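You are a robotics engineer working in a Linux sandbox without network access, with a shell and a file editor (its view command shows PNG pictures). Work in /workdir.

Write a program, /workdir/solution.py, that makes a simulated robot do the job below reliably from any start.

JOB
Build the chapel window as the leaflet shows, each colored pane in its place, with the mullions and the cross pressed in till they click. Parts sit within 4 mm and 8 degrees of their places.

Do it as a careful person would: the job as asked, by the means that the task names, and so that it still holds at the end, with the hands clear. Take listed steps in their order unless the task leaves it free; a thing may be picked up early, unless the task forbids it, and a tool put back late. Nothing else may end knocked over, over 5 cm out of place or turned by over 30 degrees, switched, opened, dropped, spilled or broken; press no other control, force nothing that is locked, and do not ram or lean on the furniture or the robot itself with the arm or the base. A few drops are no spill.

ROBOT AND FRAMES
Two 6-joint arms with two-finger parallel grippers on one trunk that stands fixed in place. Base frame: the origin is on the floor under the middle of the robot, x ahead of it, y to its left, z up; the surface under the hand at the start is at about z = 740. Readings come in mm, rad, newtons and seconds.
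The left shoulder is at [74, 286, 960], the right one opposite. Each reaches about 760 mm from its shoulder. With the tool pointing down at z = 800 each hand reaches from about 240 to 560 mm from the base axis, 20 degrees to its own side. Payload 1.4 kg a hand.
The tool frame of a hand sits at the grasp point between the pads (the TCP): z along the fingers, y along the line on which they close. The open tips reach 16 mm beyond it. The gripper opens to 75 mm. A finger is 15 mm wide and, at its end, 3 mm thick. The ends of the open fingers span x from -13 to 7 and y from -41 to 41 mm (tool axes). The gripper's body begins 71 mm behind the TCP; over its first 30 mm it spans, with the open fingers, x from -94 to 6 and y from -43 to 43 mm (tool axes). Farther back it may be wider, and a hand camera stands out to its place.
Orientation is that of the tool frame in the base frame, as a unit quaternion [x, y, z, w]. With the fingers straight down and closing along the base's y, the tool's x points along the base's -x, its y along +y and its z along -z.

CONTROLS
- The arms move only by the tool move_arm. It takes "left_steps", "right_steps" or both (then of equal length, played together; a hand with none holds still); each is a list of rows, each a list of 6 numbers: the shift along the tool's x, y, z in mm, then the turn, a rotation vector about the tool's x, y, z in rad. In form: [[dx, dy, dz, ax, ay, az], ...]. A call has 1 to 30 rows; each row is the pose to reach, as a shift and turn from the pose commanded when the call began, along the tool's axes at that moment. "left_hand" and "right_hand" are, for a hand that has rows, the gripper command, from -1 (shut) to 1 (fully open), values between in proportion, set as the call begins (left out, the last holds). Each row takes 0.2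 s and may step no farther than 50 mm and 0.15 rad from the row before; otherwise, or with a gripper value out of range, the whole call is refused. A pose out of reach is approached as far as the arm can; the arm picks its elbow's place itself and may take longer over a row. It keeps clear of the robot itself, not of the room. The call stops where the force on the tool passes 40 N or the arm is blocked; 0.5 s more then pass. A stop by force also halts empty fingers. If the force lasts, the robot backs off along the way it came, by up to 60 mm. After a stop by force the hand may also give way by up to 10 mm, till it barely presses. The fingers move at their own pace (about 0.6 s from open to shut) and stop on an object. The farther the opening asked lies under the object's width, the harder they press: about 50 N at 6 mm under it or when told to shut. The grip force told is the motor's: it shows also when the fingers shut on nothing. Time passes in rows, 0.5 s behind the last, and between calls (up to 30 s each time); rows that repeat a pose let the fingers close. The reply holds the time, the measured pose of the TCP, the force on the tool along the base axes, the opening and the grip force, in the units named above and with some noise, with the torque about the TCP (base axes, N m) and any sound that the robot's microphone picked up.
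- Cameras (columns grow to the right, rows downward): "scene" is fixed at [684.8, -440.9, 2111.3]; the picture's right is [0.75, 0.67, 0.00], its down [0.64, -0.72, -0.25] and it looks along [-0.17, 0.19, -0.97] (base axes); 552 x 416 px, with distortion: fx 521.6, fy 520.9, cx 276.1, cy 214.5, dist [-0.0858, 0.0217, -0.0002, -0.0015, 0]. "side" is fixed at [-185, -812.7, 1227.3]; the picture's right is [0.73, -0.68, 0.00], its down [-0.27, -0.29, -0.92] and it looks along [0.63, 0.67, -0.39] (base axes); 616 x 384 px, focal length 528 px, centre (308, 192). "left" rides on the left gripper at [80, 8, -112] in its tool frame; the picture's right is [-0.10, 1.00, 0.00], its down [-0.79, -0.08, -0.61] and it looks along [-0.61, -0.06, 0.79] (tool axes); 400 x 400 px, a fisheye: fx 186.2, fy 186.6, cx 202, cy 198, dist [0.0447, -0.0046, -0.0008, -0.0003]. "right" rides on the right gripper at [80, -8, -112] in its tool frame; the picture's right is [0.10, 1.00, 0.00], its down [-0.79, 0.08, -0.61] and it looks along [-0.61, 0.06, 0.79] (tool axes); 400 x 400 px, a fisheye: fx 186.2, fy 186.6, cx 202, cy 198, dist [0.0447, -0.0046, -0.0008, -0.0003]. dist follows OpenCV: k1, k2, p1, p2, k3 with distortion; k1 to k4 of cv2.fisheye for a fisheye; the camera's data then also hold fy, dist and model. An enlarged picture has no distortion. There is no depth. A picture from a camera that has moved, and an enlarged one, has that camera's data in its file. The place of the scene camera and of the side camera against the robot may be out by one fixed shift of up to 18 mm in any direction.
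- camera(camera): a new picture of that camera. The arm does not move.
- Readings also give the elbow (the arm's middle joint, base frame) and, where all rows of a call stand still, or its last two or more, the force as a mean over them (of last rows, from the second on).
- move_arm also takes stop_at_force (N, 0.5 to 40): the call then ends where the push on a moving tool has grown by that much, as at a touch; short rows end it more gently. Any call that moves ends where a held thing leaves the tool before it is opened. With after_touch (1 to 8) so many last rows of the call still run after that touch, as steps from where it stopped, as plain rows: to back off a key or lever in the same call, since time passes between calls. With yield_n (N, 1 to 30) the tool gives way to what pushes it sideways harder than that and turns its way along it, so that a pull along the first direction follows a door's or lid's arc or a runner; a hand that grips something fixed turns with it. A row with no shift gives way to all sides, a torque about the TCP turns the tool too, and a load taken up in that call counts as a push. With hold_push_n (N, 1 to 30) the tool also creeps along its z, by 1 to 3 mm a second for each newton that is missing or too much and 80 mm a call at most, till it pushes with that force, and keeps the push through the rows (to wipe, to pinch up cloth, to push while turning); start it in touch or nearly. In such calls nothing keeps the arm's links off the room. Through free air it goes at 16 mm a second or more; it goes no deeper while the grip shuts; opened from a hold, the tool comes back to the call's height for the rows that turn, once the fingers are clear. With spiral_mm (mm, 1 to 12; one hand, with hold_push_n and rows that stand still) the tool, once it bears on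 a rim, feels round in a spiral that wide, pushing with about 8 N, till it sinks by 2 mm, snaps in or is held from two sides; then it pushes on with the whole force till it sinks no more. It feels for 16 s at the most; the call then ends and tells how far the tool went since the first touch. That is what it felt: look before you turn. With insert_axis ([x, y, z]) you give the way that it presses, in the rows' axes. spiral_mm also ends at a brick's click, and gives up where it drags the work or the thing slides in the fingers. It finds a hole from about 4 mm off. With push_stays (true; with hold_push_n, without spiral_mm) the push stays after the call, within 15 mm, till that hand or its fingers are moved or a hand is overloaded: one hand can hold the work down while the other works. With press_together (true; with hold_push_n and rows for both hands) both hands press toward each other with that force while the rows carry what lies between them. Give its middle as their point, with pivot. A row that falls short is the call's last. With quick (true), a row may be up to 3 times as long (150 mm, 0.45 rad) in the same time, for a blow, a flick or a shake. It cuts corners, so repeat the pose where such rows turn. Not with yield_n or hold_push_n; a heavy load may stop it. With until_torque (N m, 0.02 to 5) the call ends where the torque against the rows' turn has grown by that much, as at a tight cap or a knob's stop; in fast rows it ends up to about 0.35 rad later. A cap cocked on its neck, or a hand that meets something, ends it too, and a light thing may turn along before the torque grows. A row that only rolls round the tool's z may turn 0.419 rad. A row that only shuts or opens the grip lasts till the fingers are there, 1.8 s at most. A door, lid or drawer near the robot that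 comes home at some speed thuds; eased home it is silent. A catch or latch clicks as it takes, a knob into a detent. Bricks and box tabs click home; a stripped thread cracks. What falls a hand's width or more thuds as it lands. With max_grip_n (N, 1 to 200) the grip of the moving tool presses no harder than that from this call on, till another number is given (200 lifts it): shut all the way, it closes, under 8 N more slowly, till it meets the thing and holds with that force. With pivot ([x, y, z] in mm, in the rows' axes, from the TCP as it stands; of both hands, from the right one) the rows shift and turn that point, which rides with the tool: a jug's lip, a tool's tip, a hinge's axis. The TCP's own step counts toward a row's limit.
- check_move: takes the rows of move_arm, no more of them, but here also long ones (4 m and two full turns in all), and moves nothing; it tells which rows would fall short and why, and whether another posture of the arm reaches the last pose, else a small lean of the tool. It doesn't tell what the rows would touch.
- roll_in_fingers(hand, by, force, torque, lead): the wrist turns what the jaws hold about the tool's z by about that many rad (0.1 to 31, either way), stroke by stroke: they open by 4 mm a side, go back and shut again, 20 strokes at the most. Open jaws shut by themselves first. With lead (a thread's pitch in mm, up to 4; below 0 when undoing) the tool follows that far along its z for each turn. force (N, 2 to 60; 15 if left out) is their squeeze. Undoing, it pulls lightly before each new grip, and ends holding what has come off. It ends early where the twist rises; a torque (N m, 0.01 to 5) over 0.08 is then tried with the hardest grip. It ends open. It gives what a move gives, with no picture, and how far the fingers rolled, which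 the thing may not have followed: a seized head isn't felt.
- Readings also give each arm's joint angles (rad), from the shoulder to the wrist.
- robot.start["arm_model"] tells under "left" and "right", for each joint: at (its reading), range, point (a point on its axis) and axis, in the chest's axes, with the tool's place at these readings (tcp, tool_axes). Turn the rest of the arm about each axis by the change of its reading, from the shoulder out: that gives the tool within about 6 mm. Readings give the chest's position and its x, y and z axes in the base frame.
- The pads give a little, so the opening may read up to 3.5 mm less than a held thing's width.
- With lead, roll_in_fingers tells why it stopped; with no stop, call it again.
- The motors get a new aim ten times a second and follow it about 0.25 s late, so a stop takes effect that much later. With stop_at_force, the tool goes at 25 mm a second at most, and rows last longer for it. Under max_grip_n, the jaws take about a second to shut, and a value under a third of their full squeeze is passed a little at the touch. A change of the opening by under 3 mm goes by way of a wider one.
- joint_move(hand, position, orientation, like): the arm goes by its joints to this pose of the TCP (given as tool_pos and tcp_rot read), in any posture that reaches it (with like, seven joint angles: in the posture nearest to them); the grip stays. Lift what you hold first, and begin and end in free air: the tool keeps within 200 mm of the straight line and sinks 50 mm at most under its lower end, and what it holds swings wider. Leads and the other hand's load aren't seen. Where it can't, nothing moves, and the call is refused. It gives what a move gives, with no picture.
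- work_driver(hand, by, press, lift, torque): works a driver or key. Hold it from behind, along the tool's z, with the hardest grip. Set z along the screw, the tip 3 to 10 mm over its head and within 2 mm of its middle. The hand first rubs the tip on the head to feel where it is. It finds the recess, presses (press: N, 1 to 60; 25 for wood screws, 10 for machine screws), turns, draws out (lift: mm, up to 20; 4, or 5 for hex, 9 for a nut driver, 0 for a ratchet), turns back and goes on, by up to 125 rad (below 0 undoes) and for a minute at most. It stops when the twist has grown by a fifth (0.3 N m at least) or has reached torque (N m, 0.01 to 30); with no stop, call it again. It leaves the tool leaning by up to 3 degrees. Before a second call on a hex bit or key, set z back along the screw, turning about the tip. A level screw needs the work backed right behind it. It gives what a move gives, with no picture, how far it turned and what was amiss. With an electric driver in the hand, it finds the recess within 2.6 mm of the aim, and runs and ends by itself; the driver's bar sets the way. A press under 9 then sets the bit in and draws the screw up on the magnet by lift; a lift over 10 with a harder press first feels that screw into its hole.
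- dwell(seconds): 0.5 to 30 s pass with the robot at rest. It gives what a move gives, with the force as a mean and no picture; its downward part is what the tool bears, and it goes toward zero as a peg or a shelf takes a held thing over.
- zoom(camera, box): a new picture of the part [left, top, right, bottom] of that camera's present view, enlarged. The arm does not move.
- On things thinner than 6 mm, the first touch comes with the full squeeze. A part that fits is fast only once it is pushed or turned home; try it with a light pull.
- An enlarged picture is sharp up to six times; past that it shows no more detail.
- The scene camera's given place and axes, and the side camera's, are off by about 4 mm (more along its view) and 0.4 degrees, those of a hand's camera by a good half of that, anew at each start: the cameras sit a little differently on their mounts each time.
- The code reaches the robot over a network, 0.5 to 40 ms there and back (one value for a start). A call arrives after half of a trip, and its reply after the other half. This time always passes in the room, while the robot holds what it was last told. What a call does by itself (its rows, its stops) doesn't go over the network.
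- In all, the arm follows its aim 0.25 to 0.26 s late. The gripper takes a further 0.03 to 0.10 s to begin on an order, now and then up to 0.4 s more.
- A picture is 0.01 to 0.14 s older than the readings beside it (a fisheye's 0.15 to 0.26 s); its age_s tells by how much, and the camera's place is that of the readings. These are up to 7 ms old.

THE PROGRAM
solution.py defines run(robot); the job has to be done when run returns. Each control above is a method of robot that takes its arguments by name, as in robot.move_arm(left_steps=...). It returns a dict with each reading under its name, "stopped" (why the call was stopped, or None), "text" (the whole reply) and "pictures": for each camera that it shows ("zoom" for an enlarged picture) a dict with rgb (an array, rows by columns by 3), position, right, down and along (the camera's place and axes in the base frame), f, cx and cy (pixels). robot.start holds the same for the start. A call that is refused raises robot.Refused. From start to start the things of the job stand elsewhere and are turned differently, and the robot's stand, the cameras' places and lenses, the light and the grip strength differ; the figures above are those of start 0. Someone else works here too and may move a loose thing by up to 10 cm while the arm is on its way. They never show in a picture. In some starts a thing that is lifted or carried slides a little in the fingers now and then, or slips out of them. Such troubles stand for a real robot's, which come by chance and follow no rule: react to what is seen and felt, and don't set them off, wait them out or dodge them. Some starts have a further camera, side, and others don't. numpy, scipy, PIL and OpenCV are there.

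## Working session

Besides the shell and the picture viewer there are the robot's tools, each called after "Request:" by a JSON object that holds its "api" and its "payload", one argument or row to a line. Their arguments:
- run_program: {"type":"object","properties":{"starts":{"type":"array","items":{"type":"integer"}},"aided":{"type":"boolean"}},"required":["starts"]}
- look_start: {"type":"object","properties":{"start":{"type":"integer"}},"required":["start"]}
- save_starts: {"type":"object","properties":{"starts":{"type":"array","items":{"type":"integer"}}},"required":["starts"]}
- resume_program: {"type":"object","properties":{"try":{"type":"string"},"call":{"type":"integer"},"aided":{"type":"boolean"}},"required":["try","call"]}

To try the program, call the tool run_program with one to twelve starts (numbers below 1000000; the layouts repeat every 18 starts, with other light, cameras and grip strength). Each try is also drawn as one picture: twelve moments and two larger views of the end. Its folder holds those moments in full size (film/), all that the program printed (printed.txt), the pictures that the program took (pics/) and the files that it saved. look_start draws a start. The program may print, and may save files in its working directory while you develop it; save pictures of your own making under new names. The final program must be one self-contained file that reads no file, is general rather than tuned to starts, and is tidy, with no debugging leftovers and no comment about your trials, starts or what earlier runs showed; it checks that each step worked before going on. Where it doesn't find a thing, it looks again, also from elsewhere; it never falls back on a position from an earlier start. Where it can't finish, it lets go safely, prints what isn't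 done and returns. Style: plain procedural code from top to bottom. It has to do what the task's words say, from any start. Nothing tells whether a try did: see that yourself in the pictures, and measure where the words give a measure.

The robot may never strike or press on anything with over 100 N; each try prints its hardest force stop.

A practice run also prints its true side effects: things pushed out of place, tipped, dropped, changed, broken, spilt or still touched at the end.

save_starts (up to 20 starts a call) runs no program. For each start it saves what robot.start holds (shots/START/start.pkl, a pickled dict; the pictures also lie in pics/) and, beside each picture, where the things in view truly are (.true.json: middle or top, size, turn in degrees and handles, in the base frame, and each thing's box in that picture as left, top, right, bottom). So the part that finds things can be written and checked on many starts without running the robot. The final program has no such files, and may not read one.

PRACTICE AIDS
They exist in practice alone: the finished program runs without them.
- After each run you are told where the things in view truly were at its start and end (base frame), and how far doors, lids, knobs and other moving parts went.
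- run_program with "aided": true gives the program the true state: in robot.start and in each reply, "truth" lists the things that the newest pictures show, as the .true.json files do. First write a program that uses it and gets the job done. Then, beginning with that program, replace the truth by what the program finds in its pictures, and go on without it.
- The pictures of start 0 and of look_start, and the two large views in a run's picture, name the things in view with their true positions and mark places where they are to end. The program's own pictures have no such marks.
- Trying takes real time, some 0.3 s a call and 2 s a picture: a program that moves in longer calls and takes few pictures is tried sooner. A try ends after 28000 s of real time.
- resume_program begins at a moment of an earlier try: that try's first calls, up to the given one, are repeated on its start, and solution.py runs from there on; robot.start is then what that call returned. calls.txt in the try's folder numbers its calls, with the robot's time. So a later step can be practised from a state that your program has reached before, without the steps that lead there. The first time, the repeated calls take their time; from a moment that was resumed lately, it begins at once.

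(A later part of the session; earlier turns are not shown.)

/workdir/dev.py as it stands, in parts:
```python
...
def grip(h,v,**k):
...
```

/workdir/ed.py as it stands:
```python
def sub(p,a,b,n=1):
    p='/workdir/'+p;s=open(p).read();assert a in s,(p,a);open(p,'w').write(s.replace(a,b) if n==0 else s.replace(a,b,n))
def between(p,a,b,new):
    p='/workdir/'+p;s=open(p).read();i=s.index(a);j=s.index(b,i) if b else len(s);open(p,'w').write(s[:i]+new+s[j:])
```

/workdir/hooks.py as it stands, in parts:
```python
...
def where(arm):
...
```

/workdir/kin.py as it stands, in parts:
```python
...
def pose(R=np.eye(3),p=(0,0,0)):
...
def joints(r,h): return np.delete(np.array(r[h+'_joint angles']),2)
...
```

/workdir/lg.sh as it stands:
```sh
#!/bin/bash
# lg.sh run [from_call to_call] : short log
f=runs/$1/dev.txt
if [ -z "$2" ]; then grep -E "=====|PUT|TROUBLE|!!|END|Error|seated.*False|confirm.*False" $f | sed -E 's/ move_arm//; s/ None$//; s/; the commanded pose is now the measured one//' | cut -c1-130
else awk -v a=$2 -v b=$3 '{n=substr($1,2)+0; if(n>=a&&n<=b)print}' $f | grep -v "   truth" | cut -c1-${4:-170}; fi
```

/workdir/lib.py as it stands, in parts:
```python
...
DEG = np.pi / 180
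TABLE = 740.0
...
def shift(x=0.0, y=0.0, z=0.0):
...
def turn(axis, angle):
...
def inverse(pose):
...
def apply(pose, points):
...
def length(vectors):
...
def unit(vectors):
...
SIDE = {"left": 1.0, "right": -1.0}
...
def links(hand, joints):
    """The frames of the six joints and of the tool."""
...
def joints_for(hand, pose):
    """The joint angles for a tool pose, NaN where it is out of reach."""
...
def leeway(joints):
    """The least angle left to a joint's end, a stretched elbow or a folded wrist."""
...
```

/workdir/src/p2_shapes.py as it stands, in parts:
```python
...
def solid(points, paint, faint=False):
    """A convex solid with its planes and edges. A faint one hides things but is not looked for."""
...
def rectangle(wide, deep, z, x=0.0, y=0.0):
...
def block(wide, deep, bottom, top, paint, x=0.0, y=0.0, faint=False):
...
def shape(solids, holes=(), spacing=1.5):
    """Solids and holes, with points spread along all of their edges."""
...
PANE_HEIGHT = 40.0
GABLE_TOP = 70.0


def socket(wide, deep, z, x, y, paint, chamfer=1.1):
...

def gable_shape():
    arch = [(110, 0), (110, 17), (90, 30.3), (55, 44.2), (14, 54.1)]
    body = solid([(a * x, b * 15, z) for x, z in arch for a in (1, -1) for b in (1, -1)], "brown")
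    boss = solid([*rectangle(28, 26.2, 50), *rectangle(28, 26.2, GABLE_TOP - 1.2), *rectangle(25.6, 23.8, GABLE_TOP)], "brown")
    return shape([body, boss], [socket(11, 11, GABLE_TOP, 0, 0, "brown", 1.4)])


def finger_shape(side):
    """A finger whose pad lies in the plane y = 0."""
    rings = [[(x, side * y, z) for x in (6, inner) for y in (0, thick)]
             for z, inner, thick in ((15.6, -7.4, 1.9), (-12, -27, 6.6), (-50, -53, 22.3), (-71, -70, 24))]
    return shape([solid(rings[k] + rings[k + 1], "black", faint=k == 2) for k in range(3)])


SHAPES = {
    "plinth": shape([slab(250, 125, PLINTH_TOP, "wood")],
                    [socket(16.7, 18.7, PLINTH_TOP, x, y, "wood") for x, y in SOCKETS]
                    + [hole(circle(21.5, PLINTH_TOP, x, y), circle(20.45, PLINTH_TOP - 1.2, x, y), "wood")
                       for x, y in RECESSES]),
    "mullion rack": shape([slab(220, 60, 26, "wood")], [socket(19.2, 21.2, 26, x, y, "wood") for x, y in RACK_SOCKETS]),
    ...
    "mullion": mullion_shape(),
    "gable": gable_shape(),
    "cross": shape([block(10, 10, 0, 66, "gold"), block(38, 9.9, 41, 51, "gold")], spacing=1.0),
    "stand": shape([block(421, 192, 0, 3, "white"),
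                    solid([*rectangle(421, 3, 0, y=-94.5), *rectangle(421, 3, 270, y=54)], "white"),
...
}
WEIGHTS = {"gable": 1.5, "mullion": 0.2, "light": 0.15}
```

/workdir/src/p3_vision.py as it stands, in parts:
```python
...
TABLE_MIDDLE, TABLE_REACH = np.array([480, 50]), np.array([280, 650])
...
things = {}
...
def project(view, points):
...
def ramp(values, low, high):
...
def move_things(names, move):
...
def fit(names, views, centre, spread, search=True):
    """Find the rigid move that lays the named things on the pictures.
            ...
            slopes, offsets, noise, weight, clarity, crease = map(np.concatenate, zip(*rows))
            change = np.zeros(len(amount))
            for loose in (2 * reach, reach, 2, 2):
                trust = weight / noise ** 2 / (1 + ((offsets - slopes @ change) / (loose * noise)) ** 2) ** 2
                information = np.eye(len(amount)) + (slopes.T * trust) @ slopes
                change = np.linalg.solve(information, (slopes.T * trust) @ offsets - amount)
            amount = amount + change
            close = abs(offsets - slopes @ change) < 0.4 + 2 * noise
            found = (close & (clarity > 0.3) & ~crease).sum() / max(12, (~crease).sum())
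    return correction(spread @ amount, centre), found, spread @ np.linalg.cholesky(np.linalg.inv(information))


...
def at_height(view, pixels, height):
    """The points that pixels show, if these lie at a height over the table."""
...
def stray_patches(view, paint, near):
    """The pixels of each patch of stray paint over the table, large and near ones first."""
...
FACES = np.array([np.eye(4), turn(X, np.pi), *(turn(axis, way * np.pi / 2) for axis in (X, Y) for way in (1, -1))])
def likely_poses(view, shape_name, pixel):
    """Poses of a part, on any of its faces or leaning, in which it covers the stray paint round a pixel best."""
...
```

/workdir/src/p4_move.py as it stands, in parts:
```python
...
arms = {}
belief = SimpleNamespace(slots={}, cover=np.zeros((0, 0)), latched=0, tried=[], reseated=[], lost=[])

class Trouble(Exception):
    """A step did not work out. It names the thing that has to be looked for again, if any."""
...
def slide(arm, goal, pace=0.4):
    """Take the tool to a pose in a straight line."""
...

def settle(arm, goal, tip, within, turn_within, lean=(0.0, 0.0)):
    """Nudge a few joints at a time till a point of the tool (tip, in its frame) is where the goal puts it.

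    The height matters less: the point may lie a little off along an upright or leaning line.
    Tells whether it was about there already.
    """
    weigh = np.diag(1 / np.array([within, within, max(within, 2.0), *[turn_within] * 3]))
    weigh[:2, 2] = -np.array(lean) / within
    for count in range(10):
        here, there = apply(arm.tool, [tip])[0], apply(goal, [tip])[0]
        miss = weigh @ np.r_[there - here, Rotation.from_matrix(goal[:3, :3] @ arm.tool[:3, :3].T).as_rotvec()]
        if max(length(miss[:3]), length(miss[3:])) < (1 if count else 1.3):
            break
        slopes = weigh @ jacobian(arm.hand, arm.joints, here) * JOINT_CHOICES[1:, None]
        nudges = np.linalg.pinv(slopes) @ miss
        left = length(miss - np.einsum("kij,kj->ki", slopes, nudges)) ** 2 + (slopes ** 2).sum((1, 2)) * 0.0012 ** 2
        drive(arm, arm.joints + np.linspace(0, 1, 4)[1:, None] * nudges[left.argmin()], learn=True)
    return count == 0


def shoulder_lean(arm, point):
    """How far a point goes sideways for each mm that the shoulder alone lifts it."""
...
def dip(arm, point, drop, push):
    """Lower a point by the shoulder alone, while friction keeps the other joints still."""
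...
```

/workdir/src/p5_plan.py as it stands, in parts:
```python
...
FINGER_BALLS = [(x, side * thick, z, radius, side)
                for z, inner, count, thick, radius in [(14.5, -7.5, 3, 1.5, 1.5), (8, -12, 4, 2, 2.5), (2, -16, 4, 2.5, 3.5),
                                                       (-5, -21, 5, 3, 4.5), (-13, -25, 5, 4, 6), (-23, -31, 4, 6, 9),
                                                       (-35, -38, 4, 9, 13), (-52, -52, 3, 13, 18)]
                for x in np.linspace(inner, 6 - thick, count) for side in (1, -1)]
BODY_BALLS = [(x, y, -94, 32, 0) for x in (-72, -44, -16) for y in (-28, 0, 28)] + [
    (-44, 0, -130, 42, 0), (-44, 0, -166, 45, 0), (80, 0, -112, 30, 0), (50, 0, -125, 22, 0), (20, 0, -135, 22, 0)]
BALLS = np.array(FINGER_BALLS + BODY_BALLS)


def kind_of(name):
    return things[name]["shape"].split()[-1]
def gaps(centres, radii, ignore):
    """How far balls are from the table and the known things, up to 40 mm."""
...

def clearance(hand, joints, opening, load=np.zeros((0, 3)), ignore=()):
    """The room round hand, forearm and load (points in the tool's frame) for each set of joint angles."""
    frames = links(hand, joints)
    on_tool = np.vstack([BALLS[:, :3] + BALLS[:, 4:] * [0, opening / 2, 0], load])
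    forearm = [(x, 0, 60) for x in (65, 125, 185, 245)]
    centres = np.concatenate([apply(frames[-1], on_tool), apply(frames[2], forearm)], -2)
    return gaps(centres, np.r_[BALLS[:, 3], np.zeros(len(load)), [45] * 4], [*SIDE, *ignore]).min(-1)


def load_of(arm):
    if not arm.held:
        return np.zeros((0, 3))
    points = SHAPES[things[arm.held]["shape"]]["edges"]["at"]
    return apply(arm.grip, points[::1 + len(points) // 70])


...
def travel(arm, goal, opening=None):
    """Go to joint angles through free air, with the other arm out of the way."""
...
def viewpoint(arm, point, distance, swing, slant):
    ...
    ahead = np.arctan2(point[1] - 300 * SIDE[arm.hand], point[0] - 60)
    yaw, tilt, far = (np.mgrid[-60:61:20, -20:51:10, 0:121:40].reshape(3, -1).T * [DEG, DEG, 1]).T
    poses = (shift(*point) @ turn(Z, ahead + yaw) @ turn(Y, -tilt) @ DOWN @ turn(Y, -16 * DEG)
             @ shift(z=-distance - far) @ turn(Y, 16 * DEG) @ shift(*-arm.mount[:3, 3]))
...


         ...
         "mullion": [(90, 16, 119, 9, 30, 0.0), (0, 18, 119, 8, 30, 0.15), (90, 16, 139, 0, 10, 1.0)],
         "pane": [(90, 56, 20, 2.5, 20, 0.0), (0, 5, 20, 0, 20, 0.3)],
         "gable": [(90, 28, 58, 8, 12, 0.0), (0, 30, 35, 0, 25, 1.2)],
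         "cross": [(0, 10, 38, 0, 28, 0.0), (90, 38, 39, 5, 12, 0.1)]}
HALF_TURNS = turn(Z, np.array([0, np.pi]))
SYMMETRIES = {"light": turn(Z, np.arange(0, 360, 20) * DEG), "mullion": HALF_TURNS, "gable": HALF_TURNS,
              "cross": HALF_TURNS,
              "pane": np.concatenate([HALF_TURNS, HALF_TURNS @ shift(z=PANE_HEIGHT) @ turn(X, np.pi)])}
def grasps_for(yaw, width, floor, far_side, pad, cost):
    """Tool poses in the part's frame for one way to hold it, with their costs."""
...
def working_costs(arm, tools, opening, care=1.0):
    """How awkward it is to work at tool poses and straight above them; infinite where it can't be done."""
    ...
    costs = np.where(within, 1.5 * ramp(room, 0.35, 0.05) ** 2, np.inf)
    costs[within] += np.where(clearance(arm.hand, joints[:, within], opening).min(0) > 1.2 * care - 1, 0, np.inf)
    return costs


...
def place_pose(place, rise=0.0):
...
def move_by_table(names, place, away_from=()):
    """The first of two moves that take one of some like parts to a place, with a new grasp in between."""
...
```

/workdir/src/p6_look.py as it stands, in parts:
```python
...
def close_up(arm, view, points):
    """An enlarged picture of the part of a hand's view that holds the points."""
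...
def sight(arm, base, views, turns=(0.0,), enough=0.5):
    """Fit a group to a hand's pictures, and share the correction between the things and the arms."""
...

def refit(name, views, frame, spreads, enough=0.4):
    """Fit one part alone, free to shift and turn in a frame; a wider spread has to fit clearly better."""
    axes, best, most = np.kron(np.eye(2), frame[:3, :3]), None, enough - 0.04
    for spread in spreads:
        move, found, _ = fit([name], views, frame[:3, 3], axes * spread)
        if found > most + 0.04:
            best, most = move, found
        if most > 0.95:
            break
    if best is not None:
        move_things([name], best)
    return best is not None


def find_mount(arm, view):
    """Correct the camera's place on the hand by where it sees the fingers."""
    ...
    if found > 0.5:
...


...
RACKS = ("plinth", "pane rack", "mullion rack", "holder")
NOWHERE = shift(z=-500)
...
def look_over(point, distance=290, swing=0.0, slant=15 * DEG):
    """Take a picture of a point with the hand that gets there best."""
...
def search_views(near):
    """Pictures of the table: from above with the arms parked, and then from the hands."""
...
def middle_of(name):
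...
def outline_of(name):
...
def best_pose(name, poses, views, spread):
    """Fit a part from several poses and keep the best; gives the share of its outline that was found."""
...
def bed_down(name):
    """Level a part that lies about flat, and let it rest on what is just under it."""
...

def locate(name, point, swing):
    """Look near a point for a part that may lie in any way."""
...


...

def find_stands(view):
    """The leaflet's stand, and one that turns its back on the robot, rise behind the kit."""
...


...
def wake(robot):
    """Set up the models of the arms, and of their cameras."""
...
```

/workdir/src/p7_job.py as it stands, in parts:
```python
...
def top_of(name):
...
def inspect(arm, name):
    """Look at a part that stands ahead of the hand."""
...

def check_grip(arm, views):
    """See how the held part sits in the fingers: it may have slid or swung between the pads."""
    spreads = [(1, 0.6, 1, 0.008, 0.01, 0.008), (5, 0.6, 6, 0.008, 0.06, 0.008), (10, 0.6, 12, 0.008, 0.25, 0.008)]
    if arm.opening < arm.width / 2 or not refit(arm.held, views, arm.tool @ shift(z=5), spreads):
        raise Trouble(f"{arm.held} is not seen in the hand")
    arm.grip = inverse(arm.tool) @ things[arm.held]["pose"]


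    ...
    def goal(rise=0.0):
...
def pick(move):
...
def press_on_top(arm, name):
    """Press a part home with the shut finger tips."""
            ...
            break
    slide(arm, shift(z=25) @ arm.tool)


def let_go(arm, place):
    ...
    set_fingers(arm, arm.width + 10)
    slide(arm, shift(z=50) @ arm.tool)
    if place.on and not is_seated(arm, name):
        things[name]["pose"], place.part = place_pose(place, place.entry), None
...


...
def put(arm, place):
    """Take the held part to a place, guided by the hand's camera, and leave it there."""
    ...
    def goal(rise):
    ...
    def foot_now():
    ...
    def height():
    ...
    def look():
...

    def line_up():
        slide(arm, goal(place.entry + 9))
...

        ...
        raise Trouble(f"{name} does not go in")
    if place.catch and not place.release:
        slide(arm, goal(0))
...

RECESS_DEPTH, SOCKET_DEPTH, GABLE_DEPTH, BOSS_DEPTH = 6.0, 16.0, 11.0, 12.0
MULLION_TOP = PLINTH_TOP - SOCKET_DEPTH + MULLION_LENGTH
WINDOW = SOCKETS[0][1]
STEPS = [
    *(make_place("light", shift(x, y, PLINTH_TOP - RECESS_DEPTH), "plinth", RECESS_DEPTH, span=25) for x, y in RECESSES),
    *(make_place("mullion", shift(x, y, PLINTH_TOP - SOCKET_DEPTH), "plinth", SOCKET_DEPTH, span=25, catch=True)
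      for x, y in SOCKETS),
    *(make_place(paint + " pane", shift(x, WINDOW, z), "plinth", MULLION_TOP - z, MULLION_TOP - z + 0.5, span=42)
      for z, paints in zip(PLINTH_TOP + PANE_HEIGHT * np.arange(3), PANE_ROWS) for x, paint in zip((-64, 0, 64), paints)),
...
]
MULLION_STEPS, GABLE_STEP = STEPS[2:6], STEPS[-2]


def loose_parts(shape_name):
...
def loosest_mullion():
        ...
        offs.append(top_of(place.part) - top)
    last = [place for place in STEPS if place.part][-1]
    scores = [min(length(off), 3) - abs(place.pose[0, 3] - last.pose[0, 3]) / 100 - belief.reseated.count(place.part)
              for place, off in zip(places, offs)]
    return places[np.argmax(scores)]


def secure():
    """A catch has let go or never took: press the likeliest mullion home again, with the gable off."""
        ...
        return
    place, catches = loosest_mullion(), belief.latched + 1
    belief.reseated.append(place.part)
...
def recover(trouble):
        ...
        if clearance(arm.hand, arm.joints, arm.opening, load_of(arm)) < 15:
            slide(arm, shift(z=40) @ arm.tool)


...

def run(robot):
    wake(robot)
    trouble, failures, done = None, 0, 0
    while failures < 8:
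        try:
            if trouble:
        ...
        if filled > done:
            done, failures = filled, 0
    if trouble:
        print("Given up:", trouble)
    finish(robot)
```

```bash
cd /workdir && python3 - <<'E'
from ed import *
# shapes
sub('src/p2_shapes.py','GABLE_TOP = 70.0\n','GABLE_TOP = 70.0\nRECESS_DEPTH, SOCKET_DEPTH, GABLE_DEPTH, BOSS_DEPTH = 6.0, 16.0, 11.0, 12.0\n')
sub('src/p7_job.py','RECESS_DEPTH, SOCKET_DEPTH, GABLE_DEPTH, BOSS_DEPTH = 6.0, 16.0, 11.0, 12.0\n','')
between('src/p2_shapes.py','def gable_shape','def finger_shape','''def gable_solids():
    arch = [(110, 0), (110, 17), (90, 30.3), (55, 44.2), (14, 54.1)]
    boss = [*rectangle(28, 26.2, 50), *rectangle(28, 26.2, GABLE_TOP - 1.2), *rectangle(25.6, 23.8, GABLE_TOP)]
    return [solid([(a * x, b * 15, z) for x, z in arch for a in (1, -1) for b in (1, -1)], "brown"), solid(boss, "brown")]


def cross_solids(foot):
    post = [*rectangle(7, 7, foot), *rectangle(10, 10, foot + 1.5), *rectangle(10, 10, foot + 66)]
    return [solid(post, "gold"), block(38, 10.2, foot + 40.3, foot + 50.2, "gold")]


''')
sub('src/p2_shapes.py','''    "gable": gable_shape(),
    "cross": shape([block(10, 10, 0, 66, "gold"), block(38, 9.9, 41, 51, "gold")], spacing=1.0),
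''','''    "gable": shape(gable_solids(), [socket(11, 11, GABLE_TOP, 0, 0, "brown", 1.4)]),
    "cross": shape(cross_solids(0), spacing=1.0),
    "crown": shape(gable_solids() + cross_solids(GABLE_TOP - BOSS_DEPTH)),
''')
sub('src/p2_shapes.py','WEIGHTS = {"gable": 1.5,','WEIGHTS = {"gable": 1.5, "crown": 1.6,')
# vision
sub('src/p3_vision.py','''            found = (close & (clarity > 0.3) & ~crease).sum() / max(12, (~crease).sum())
''','''            counted = ~crease | ((~crease).sum() < 15)
            found = (close & (clarity > 0.3) & counted).sum() / max(12, counted.sum())
''')
# move
sub('src/p4_move.py','tried=[], reseated=[], lost=[])','tried=[], reseated=[], lost=[],\n                         worked_at=np.zeros(3))')
sub('src/p4_move.py','''def settle(arm''','''def lift(arm, rise):
    """Take an empty hand straight up, or up and back where the arm does not reach that high."""
    goals = shift(z=rise) @ arm.tool @ shift(z=-np.arange(0, 60, 15))
    slide(arm, goals[(leeway(joints_for(arm.hand, goals)) > 0).argmax()])


def settle(arm''')
# plan
between('src/p5_plan.py','def clearance','def load_of','''def ball_gaps(hand, joints, opening, load=NO_LOAD):
    """The room round the fingers, the body of the hand, the forearm and a load (points in the tool's frame)."""
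    frames = links(hand, joints)
    centres = [apply(frames[-1], BALLS[:, :3] + BALLS[:, 4:] * [0, opening / 2, 0]), apply(frames[2], FOREARM),
               apply(frames[-1], load)]
    return gaps(np.concatenate(centres, -2), np.r_[BALLS[:, 3], [45] * len(FOREARM), np.zeros(len(load))], SIDE)


def clearance(hand, joints, opening, load=NO_LOAD):
    return ball_gaps(hand, joints, opening, load).min(-1)


''')
sub('src/p5_plan.py','BALLS = np.array(FINGER_BALLS + BODY_BALLS)\n','BALLS = np.array(FINGER_BALLS + BODY_BALLS)\nFOREARM = [(x, 0, 60) for x in (65, 125, 185, 245)]\nNO_LOAD = np.zeros((0, 3))\n')
sub('src/p5_plan.py','        return np.zeros((0, 3))\n','        return NO_LOAD\n')
sub('src/p5_plan.py','''    costs[within] += np.where(clearance(arm.hand, joints[:, within], opening).min(0) > 1.2 * care - 1, 0, np.inf)
''','''    fingers, body = (part.min((0, 2)) for part in np.split(ball_gaps(arm.hand, joints[:, within], opening),
                                                           [len(FINGER_BALLS)], -1))
    costs[within] += np.where((fingers > 1.2 * care - 1) & (body > 4 * care), 1.5 * ramp(body, 22, 4), np.inf)
''')
sub('src/p5_plan.py','(0, 5, 20, 0, 20, 0.3)],','(0, 5, 20, 0, 20, 1.0)],')
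sub('src/p5_plan.py','''         "gable": [(90, 28, 58, 8, 12, 0.0), (0, 30, 35, 0, 25, 1.2)],
''','''         "gable": [(90, 28, 58, 8, 12, 0.0), (0, 30, 35, 0, 25, 1.2)],
         "crown": [(0, 26, 56, 0, 12, 0.0)],
''')
sub('src/p5_plan.py','''              "cross": HALF_TURNS,''','''              "cross": HALF_TURNS, "crown": HALF_TURNS,''')
# look
between('src/p6_look.py','def refit','def find_mount','''def refit(name, views, frame, spreads, enough=0.4):
    """Fit one part alone, free to shift and turn in a frame; a wider spread has to fit clearly better."""
    axes, best, most = np.kron(np.eye(2), frame[:3, :3]), None, 0.0
    for spread, margin in zip(spreads, (0.0, 0.04, 0.12)):
        if most + margin < 1:
            move, found, _ = fit([name], views, frame[:3, 3], axes * spread)
            if found > max(enough, most + margin):
                best = move
            most = max(most, found)
    if best is not None:
        move_things([name], best)
    return best is not None


''')
between('src/p6_look.py','def locate','def find_stands','''def look_near(point, swing, slant=15 * DEG):
    """A picture of a point from near by, with the hand's place set right by the racks round about."""
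    arm, view = look_over(point, 240, swing, slant)
    for base in RACKS:
        if length((things[base]["pose"][:3, 3] - point)[:2]) < 250 and base not in belief.lost:
            sight(arm, base, [view])
    return arm, view


def pin_down(name, arm, view, swing):
    """Tell from close-ups of its ends which way up a part lies, and check its pose from another side."""
    heights = SHAPES[things[name]["shape"]]["points"][:, 2]
    ends = [close_up(arm, view, outline_of(name)[heights == z]) for z in (heights.min(), heights.max())]
    half = shift(z=heights.max() / 2)
    turns = half @ (FACES[:2, None] @ turn(Z, np.array([0, np.pi / 2]))).reshape(-1, 4, 4) @ inverse(half)
    if best_pose(name, things[name]["pose"] @ turns, ends, [2, 2, 5, 0.05, 0.05, 0.05]) < 0.55:
        return False
    bed_down(name)
    arm, view = look_over(middle_of(name), 240, swing + 0.7, 35 * DEG)
    return sight(arm, name, [view, close_up(arm, view, outline_of(name))], enough=0.55)


def still_there(name):
    """Look for a part about where it is believed to be: it may have shifted, or stick askew."""
    arm, view = look_near(middle_of(name), 0.0, 30 * DEG)
    return (refit(name, [view], shift(*middle_of(name)), [(6, 6, 6, 0.1, 0.1, 0.1)], 0.55)
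            and pin_down(name, arm, view, 0.0))


def locate(name, point, swing):
    """Look near a point for a part that may lie in any way."""
    shape_name = things[name]["shape"]
    arm, view = look_near(point, swing)
    for pixels in stray_patches(view, SHAPES[shape_name]["solids"][0]["paint"], point)[:2]:
        things[name]["pose"], middle = NOWHERE, pixels.mean(0)
        zoom = close_up(arm, view, at_height(view, middle + 1.5 * (pixels - middle), 0))
        poses = likely_poses(zoom, shape_name, project(zoom, at_height(view, [middle], 0))[0])
        if best_pose(name, poses[:16], [zoom], [5, 5, 10, 0.15, 0.15, 0.1]) > 0.55:
            return pin_down(name, arm, view, swing)
    return False


def search_part(name):
    """Look for a part that has fallen or was moved: where it last was, and then wherever its paint shows."""
    things[name]["base"], last, tried = name, belief.worked_at, []
    if things[name]["pose"][2, 3] > 0:
        last = belief.worked_at = np.r_[middle_of(name)[:2], TABLE + 15]
        if still_there(name):
            return
    things[name]["pose"] = NOWHERE
    for view in search_views(last):
        patches = stray_patches(view, SHAPES[things[name]["shape"]]["solids"][0]["paint"], last)
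        for point in [at_height(view, [pixels.mean(0)], 15)[0] for pixels in patches[:2]] + [last] * (not tried):
            visits = sum(length(point - other) < 40 for other in tried)
            tried.append(point)
            if visits < 3 and locate(name, point, (0.0, -0.7, 0.5)[visits]):
                return
            things[name]["pose"] = NOWHERE
    raise Trouble(f"{name} was not found", name)


''')
# job
sub('src/p7_job.py','''    spreads = [(1, 0.6, 1, 0.008, 0.01, 0.008), (5, 0.6, 6, 0.008, 0.06, 0.008), (10, 0.6, 12, 0.008, 0.25, 0.008)]
    if arm.opening < arm.width / 2 or not refit(arm.held, views, arm.tool @ shift(z=5), spreads):
        raise Trouble(f"{arm.held} is not seen in the hand")
    arm.grip = inverse(arm.tool) @ things[arm.held]["pose"]
''','''    spreads = [(1, 0.6, 1, 0.008, 0.007, 0.008), (5, 0.6, 6, 0.008, 0.01, 0.008), (10, 0.6, 12, 0.008, 0.25, 0.008)]
    if arm.opening < arm.width / 2:
        raise Trouble(f"{arm.held} has left the hand")
    seen = refit(arm.held, views, arm.tool @ shift(z=5), spreads)
    arm.grip = inverse(arm.tool) @ things[arm.held]["pose"]
    return seen
''')
sub('src/p7_job.py','''        check_grip(arm, views)
''','''        if not check_grip(arm, views) and place.on:
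            raise Trouble(f"{name} is not seen in the hand")
''')
sub('src/p7_job.py','    slide(arm, shift(z=25) @ arm.tool)\n','    lift(arm, 25)\n')
sub('src/p7_job.py','    slide(arm, shift(z=50) @ arm.tool)\n','    lift(arm, 50)\n')
sub('src/p7_job.py','            slide(arm, shift(z=40) @ arm.tool)\n','            lift(arm, 40)\n')
between('src/p7_job.py','    def line_up():','    if place.catch and not place.release','''    def line_up(aside):
        slide(arm, goal(place.entry + 9))
        for count in range(5):
            lean = shoulder_lean(arm, foot_now())
            across = lean * (6.5 if dropped else 8.5) + aside * unit((foot_now() - (arm.tool @ arm.mount)[:3, 3])[:2])
            was_there = settle(arm, shift(*across) @ goal(place.entry + 6), apply(arm.grip, foot)[0], 0.7, 0.012, lean)
            if count and (was_there or not place.on):
                break
            look()

    def enter():
        low = max(place.release, place.entry - 7) if place.on else -1.5
        for push, slack in ((0.0, 2.2), (0.0, 3.3), (0.3, 3.3)) if dropped else ((0.8, 2.2), (2.0, 2.2)):
            dip(arm, foot_now(), height() - low, push)
            if height() < low + slack + 5 * (not place.on):
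                return True
        return False

    belief.worked_at = place_pose(place)[:3, 3]
    asides = (-40, 40) if name == "gable" and abs(arm.grip[1, 1]) > 0.7 else (0,)
    hovers = joints_for(arm.hand, goal(place.entry + 25) @ shift(y=np.array(asides)))
    travel(arm, hovers[leeway(hovers).argmax()])
    look()
    for aside in (0.0, 0.0, 1.4, -1.4):
        line_up(aside)
        if enter():
            break
    else:
        raise Trouble(f"{name} does not go in")
''')
sub('src/p7_job.py','''    last = [place for place in STEPS if place.part][-1]
    scores = [min(length(off), 3) - abs(place.pose[0, 3] - last.pose[0, 3]) / 100 - belief.reseated.count(place.part)
              for place, off in zip(places, offs)]
''','''    scores = [min(length(off), 3) - length((top_of(place.part) - belief.worked_at)[:2]) / 100
              - 2 * belief.reseated.count(place.part) for place, off in zip(places, offs)]
''')
between('src/p7_job.py','def secure','    place, catches = loosest_mullion','''def press_cross():
    """Come down on the cross once more with the shut finger tips, wherever the gable stands."""
    poses, costs = grasps_for(0, 0, 0, 0, 0, 0)
    tools = shift(*top_of("gable") + [0, 0, 6]) @ turn(Z, np.arange(0, 360, 30) * DEG)[:, None] @ poses
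    arm, costs = min(((arm, working_costs(arm, tools, 0) + costs) for arm in arms.values()), key=lambda way: way[1].min())
    if np.isfinite(costs.min()):
        travel(arm, joints_for(arm.hand, shift(z=25) @ tools.reshape(-1, 4, 4)[costs.argmin()]), 20)
        inspect(arm, "gable")
        press_on_top(arm, "gable")


def secure():
    """A catch has let go or never took: press the cross again, or the likeliest mullion, with the gable off."""
    if len(belief.reseated) > 14:
        raise Trouble("a catch is open")
    if STEPS[-1].part and len(belief.reseated) % 6 == 0:
        things["gable"]["shape"] = GABLE_STEP.shape = "crown"
        things.pop("cross", None)
        belief.reseated.append("cross")
        press_cross()
        return
    if GABLE_STEP.part:
        move = move_by_table(["gable"], GABLE_STEP)
        if not np.isfinite(move.cost):
            raise Trouble("no hand can take the gable off")
        pick(move)
        put(move.arm, move.place)
        return
''')
between('src/p7_job.py','def run(robot)','        try:','''def run(robot):
    wake(robot)
    trouble, failures, done = None, 0, 0
    for _ in range(MOST_STEPS):
''')
sub('src/p7_job.py','''            done, failures = filled, 0
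''','''            done, failures = filled, 0
        if failures > MOST_FAILURES:
            break
''')
sub('src/p7_job.py','MULLION_STEPS, GABLE_STEP = STEPS[2:6], STEPS[-2]\n','MULLION_STEPS, GABLE_STEP = STEPS[2:6], STEPS[-2]\nMOST_STEPS, MOST_FAILURES = 120, 10\n')
E
grep -n "clearance(" src/*.py t15.py hooks.py; python3 build.py hooks.py; cat t15.py
```

```text
src/p5_plan.py:46:def clearance(hand, joints, opening, load=NO_LOAD):
src/p5_plan.py:60:    ends = clearance(arm.hand, np.array([start, goal]), arm.opening, load_of(arm))
src/p5_plan.py:76:            room = clearance(arm.hand, path, arm.opening, load_of(arm))
src/p5_plan.py:105:    cost[rows[clearance(arm.hand, joints[rows], arm.opening) < 30]] = np.inf
src/p7_job.py:305:        if clearance(arm.hand, arm.joints, arm.opening, load_of(arm)) < 15:
exec(open('off.py').read())
ST=pickle.load(open('stands.pkl','rb'))
def full_world(s):
    world(s);S=startof(s)
    for n in ('leaflet stand','other stand','holder','cross'): things[n]=dict(ST[s][n])
    for n,t in things.items(): t['base']=n
    things['shelf']={'shape':'shelf','pose':np.eye(4),'base':'shelf'}
    for h in SIDE: arms[h]=make_arm(SimpleNamespace(start=S),h)
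if __name__=='__main__':
  for s in map(int,sys.argv[1:]):
    full_world(s);out=[]
    for shape_name,place in leaflet():
        names=[n for n,t in things.items() if t['shape']==shape_name and (t['base']!='plinth')]
        t=time.time();move=min((plan_move(n,things[n]['pose'],place) for n in names),key=lambda m:m.cost)
        n=move.name if np.isfinite(move.cost) else names[0]
        out.append('%s%d/%d(%.1f)'%(move.arm.hand[0],move.width,np.arccos(-move.grasp[2,2])/DEG,move.cost) if np.isfinite(move.cost) else '--')
        things[n].update(base='plinth',pose=place_pose(place))
    print(s,' '.join(out),flush=True)
```

```bash
cd /workdir && python3 - <<'E'
from ed import *
sub('src/p4_move.py','worked_at=np.zeros(3))','worked_at=np.r_[TABLE_MIDDLE, TABLE])')
sub('src/p5_plan.py','''    yaw, tilt, far = (np.mgrid[-60:61:20, -20:51:10, 0:121:40].reshape(3, -1).T * [DEG, DEG, 1]).T
''','''    yaw, tilt, far = np.array(list(itertools.product(np.arange(-60, 61, 20) * DEG, np.arange(-20, 51, 10) * DEG,
                                                     (0, 40, 80, 120, 200, 300)))).T
''')
sub('t24.py',"    print(s,","""    things['gable']['shape']=GABLE_STEP.shape='crown';things.pop('cross');m=move_by_table(['gable'],GABLE_STEP);GABLE_STEP.shape='gable'
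    poses,costs=grasps_for(0,0,0,0,0,0);tools=shift(*top_of('gable')+[0,0,6])@turn(Z,np.arange(0,360,30)*DEG)[:,None]@poses
    out.append('CROWN %.1f press %.1f'%(m.cost,min((working_costs(a,tools,0)+costs).min() for a in arms.values())))
    print(s,""")
E
(python3 t24.py 0 1 2 3 4 5 6 7 8 > a.txt &  python3 t24.py 9 10 11 12 13 14 15 16 17 > b.txt; wait); cat a.txt b.txt | sed -E 's/@[-0-9,]*//g'
```

```text
0 10s r38/24(0.1) r38/24(0.0) l16/24(0.1) l16/32(0.2) l16/48(0.5) l16/56(0.8) r56/32(0.5) r5/32(1.4) r56/24(0.0) r56/32(0.8) r56/24(0.2) r56/24(1.1) r56/40(0.3) r56/24(0.2) r5/32(1.3) r30/40(1.6) r38/40(0.5) CROWN 3.8 press 0.3
1 38s l38/24(0.0) l38/24(0.0) l16/40(0.3) l16/40(0.3) l16/40(0.3) l16/48(0.5) r56/40(0.4) r5/32(1.8) [p3]r56/24(2.0)l56/40(0.5) r56/40(0.4) r5/32(1.8) r5/40(2.8) r56/40(0.4) r5/40(1.4) [p4]r56/24(2.5)l56/48(1.0) r30/40(1.5) r10/56(0.6) CROWN 3.8 press 0.5
2 15s l38/24(0.0) l38/24(0.1) l16/32(0.2) l16/32(0.2) l16/40(0.3) l16/40(0.7) r56/48(0.9) r56/40(0.3) r56/24(0.1) r56/48(0.9) r56/40(0.3) r56/24(0.1) r56/48(0.9) r56/40(0.3) r56/24(0.1) r30/56(4.8) l38/40(0.4) CROWN 3.8 press 0.3
3 71s l38/24(0.0) l38/24(0.0) l16/32(0.3) l16/40(0.3) l16/40(0.4) l16/48(0.5) [p2]r56/24(1.6)l56/24(0.0) l56/48(0.5) [p3]r56/24(1.7)l56/32(0.2) l56/48(0.9) [p8]r56/24(1.6)l56/24(0.0) r56/48(1.4) [p4]r56/24(1.6)l56/24(0.0) [p7]r56/24(1.6)l56/24(0.0) [p5]r56/24(1.7)l56/32(0.2) l28/32(0.2) l38/32(1.6) CROWN 7.1 press 0.3
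4 7s l38/24(0.0) l38/40(0.3) l16/24(0.0) l16/24(0.1) l16/40(0.3) l16/56(0.6) r56/40(0.4) l5/48(1.5) r56/24(0.0) r56/40(0.4) r56/32(0.2) r5/32(1.2) r56/40(0.4) r56/32(0.2) r5/32(1.2) r30/40(1.6) r10/56(0.6) CROWN 3.8 press 0.4
5 17s l38/24(0.0) l38/24(0.0) l18/40(0.9) l18/24(0.5) l16/24(0.3) l16/24(0.0) r56/40(0.3) [p6]r56/24(1.8)r56/40(0.3) r56/32(0.9) r56/40(0.3) r56/40(0.3) r56/40(0.3) r56/40(0.3) r56/40(0.3) r56/40(0.5) l30/32(1.4) l10/32(0.9) CROWN 3.8 press 0.4
6 219s l38/24(0.0) [m2]l16/32(1.9)[m1]l16/40(2.0)l38/40(1.8) l16/24(0.0) l16/24(0.0) l16/32(0.2) l16/48(0.5) [p2]r56/24(1.6)l56/24(0.1) l56/48(0.6) [p3]r56/24(1.8)l56/32(0.2) [p0]r56/24(1.6)l56/24(0.1) [p8]r56/32(1.8)l56/32(0.2) [p1]r56/24(1.8)l56/32(0.2) [p4]r56/24(1.6)l56/24(0.1) [p7]r56/24(1.7)l56/32(0.2) [p5]r56/24(1.8)l56/32(0.2) l28/32(0.2) l38/40(0.4) CROWN inf press 0.4
7 9s l38/24(0.0) l38/24(0.1) l16/24(0.0) l16/24(0.0) l16/24(0.0) l16/32(0.2) r56/40(0.3) r56/24(0.0) r56/24(0.0) r56/40(0.3) r56/24(0.0) r5/24(1.0) r56/40(0.3) r56/24(0.0) r56/15(0.2) l28/24(1.7) l10/40(0.3) CROWN 3.8 press 0.2
8 50s l38/24(0.0) l38/24(0.0) l16/24(0.0) l16/24(0.0) l16/24(0.0) l16/24(0.0) r56/48(0.6) l56/32(0.3) [p3]r56/24(1.6)l56/24(0.0) l56/48(0.5) [p8]r56/24(1.6)l56/24(0.0) [p0]r56/24(1.6)l56/24(0.0) r56/48(0.7) [p7]r56/24(2.0)l56/40(0.5) [p5]r56/24(1.7)l56/24(0.1) l28/24(1.7) l38/32(0.3) CROWN 3.8 press 0.3
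9 71s l38/24(0.0) l38/0(0.8) l16/56(0.7) l16/40(0.4) l16/32(0.2) l16/24(0.0) r56/32(0.5) [p6]r56/7(3.7)r56/40(0.3) [p2]r5/24(3.2)r56/48(0.7) [p1]r5/24(2.8)r56/32(0.2) r56/40(0.3) [p0]r56/15(4.1)r56/48(0.7) r56/32(0.2) [p7]r5/24(2.9)r56/40(0.3) [p4]r56/15(4.1)r56/48(0.7) l30/48(1.8) l10/56(2.1) CROWN 3.9 press 0.5
10 150s l38/24(0.0) [m0]l16/24(2.1)l38/48(2.5) l18/24(0.2) l16/24(1.2) [m3]l16/24(1.8)l18/24(0.3) [m1]l16/24(2.3)r16/64(0.7) r56/48(0.5) r56/48(0.9) [p3]r56/24(3.1)l5/40(1.5) r56/48(0.5) r56/48(2.1) r56/56(2.1) r56/48(0.5) r56/48(0.6) [p5]r56/24(3.2)l5/48(1.7) l30/32(1.4) l10/40(0.3) CROWN 3.8 press 0.4
11 9s l38/24(0.1) l38/24(0.0) r16/56(0.6) l18/48(0.6) l16/40(0.3) l16/48(0.5) r56/24(0.0) r56/24(0.0) r56/24(0.1) r56/24(0.0) r56/24(0.0) r56/24(0.1) r56/24(0.0) r56/24(0.0) r56/24(0.1) r28/24(1.5) l10/56(0.6) CROWN 3.8 press 0.2
12 50s l38/24(0.0) l38/24(0.0) l16/24(0.1) l16/24(0.1) l16/32(0.2) l16/32(0.2) [p2]r56/24(1.6)l56/24(0.0) l5/48(1.6) [p3]r56/24(1.7)l56/32(0.2) [p0]r56/24(1.6)l56/24(0.0) [p8]r56/24(1.6)l56/24(0.0) r56/48(0.5) [p4]r56/24(1.6)l56/24(0.0) r56/48(1.7) r56/40(0.5) l28/32(0.2) l38/40(0.4) CROWN 4.1 press 0.3
13 8s l38/24(0.1) l38/40(1.0) l16/24(0.0) l16/32(0.2) l16/40(0.4) r16/48(0.5) r56/24(0.2) r56/24(0.0) r56/24(0.0) r56/32(0.2) r56/24(0.0) r5/24(1.0) r56/32(0.2) r56/24(0.0) r5/24(1.0) r28/15(1.6) r38/32(1.1) CROWN 3.8 press 0.2
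14 45s r38/24(0.0) l38/15(1.9) l16/64(0.9) l16/48(0.5) l16/32(0.2) l16/24(0.0) r56/32(0.2) r56/40(0.3) [p3]r56/24(1.8)l56/32(0.3) r56/32(0.2) r56/40(0.3) r56/48(0.5) r56/32(0.2) r56/40(0.3) r56/40(0.6) l30/48(1.8) l10/56(1.2) CROWN 3.8 press 0.5
15 42s l38/24(0.0) l38/24(0.0) l16/24(0.0) l16/24(0.1) l16/48(0.5) l16/64(1.1) r56/32(0.2) r5/32(1.9) r5/48(2.7) r56/32(0.2) r56/40(0.8) r5/40(2.7) r56/32(0.2) r56/48(0.7) r5/40(2.7) r30/40(1.6) r10/56(1.0) CROWN 3.8 press 0.5
16 8s l38/24(0.0) l38/32(0.2) l16/24(0.0) l16/24(0.0) l16/32(0.2) l16/48(0.5) r56/48(0.8) r56/40(0.4) r56/24(0.4) r56/48(0.8) r56/40(0.4) r56/32(0.2) r56/48(1.0) r56/40(0.4) r56/32(0.2) l28/32(0.6) l10/56(0.9) CROWN 3.8 press 0.4
17 9s l38/24(0.0) l38/32(1.2) l16/24(0.1) l16/32(0.2) l16/48(0.5) l16/64(0.8) r56/40(0.3) r5/40(1.3) r56/24(0.0) r56/40(0.3) r56/24(0.1) r56/24(0.0) r56/40(0.3) r56/24(0.1) r56/15(0.2) r30/40(1.6) r10/56(0.7) CROWN 3.8 press 0.3
```

```bash
cd /workdir && ./lg.sh 029_start28 632 666 150 | grep -v settle; python3 vz.py 029_start19 121:0:.35,.3,.65,.6 121:0:.35,.3,.65,.6p 119:0:.35,.2,.65,.5 124:1p 128:1 128:1p
```

```text
[632 1862s] PUT None latched 4
[632 1862s] ===== pane 2 green pane -> plinth left 5 tilt 40 cost 0.65
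[638 1890s]   fit#239 pane 2 1 found 1.00 move [-0.2 -2.4  2.1] [-0.6  0.1 -1.2]
[641 1896s]   fit#240 pane 2 1 found 0.87 move [-0.4 -0.3 -0.1] [-0.   0.1  0.1]
[644 1902s] closed 4.1 [-0.62  0.    0.31]
[646 1908s]   fit#241 pane 2 1 found 1.00 move [-0.3 -1.   0.4] [-0.2  0.1 -1.9]
[649 1919s]   fit#242 pane 2 2 found 0.99 move [-0.1 -0.1 -0.1] [ 0.5  0.  -0.4]
[649 1919s]   fit#243 plinth 2 found 0.97 move [ 1.3  2.2 -0.3] [ 0.3 -0.2  0.2]
[649 1919s]    look [-0.1 -1.2  0.4] [-2.7 -0.9 25.5] tilt 0.5 F[ 2.7 -2.3  1.5]
[655 1933s]   fit#244 pane 2 2 found 0.93 move [-0.5  0.2  0.4] [0.1 0.  0.1]
[655 1934s]   fit#245 pane 2 2 found 0.96 move [-0.2  0.1  0.1] [ 0.4  0.8 -0. ]
[655 1934s]   fit#246 pane 2 2 found 0.92 move [-1.4  0.7  1. ] [-0.1 -0.5  0. ]
[655 1934s]   fit#247 plinth 2 found 0.96 move [-0.3 -0.2 -0.2] [-0.  0.  0.]
[655 1934s]    look [0.2 0.2 0.2] [ 0.6 -0.1  8.2] tilt 0.2 F[ 1.7 -1.6  0.7]
[655 1934s] over [ 0.6 -0.1  8.2] tilt 0.2 F[ 1.7 -1.6  0.7]
[656 1939s] dip 0.0 [ 0.1 -0.3  1.2] tilt 0.6 F[-3.7  1.9 -1.5]
[656 1939s] let go [ 0.1 -0.3  1.2] tilt 0.6 F[-3.7  1.9 -1.5]
[659 1945s]   fit#248 plinth 1 found 0.99 move [0.3 0.4 0.1] [ 0.1 -0.1 -0. ]
[660 1946s]   fit#249 pane 2 2 found 0.00 move [0. 0. 0.] [0. 0. 0.]
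[660 1946s]   fit#250 pane 2 2 found 0.00 move [0. 0. 0.] [0. 0. 0.]
[665 1968s]   fit#251 plinth 1 found 0.93 move [ 1.6 -1.1  0.2] [-0.  -0.1 -0.2]
[666 1970s]   fit#252 pane 2 2 found 1.00 move [-0.3  0.3  0.3] [-0.1  0.1  0. ]
[666 1970s] seated pane 2 True
[666 1970s] PUT pane 2 latched 4
[666 1970s] ===== pane 6 blue pane -> plinth right 56 tilt 48 cost 0.45
```

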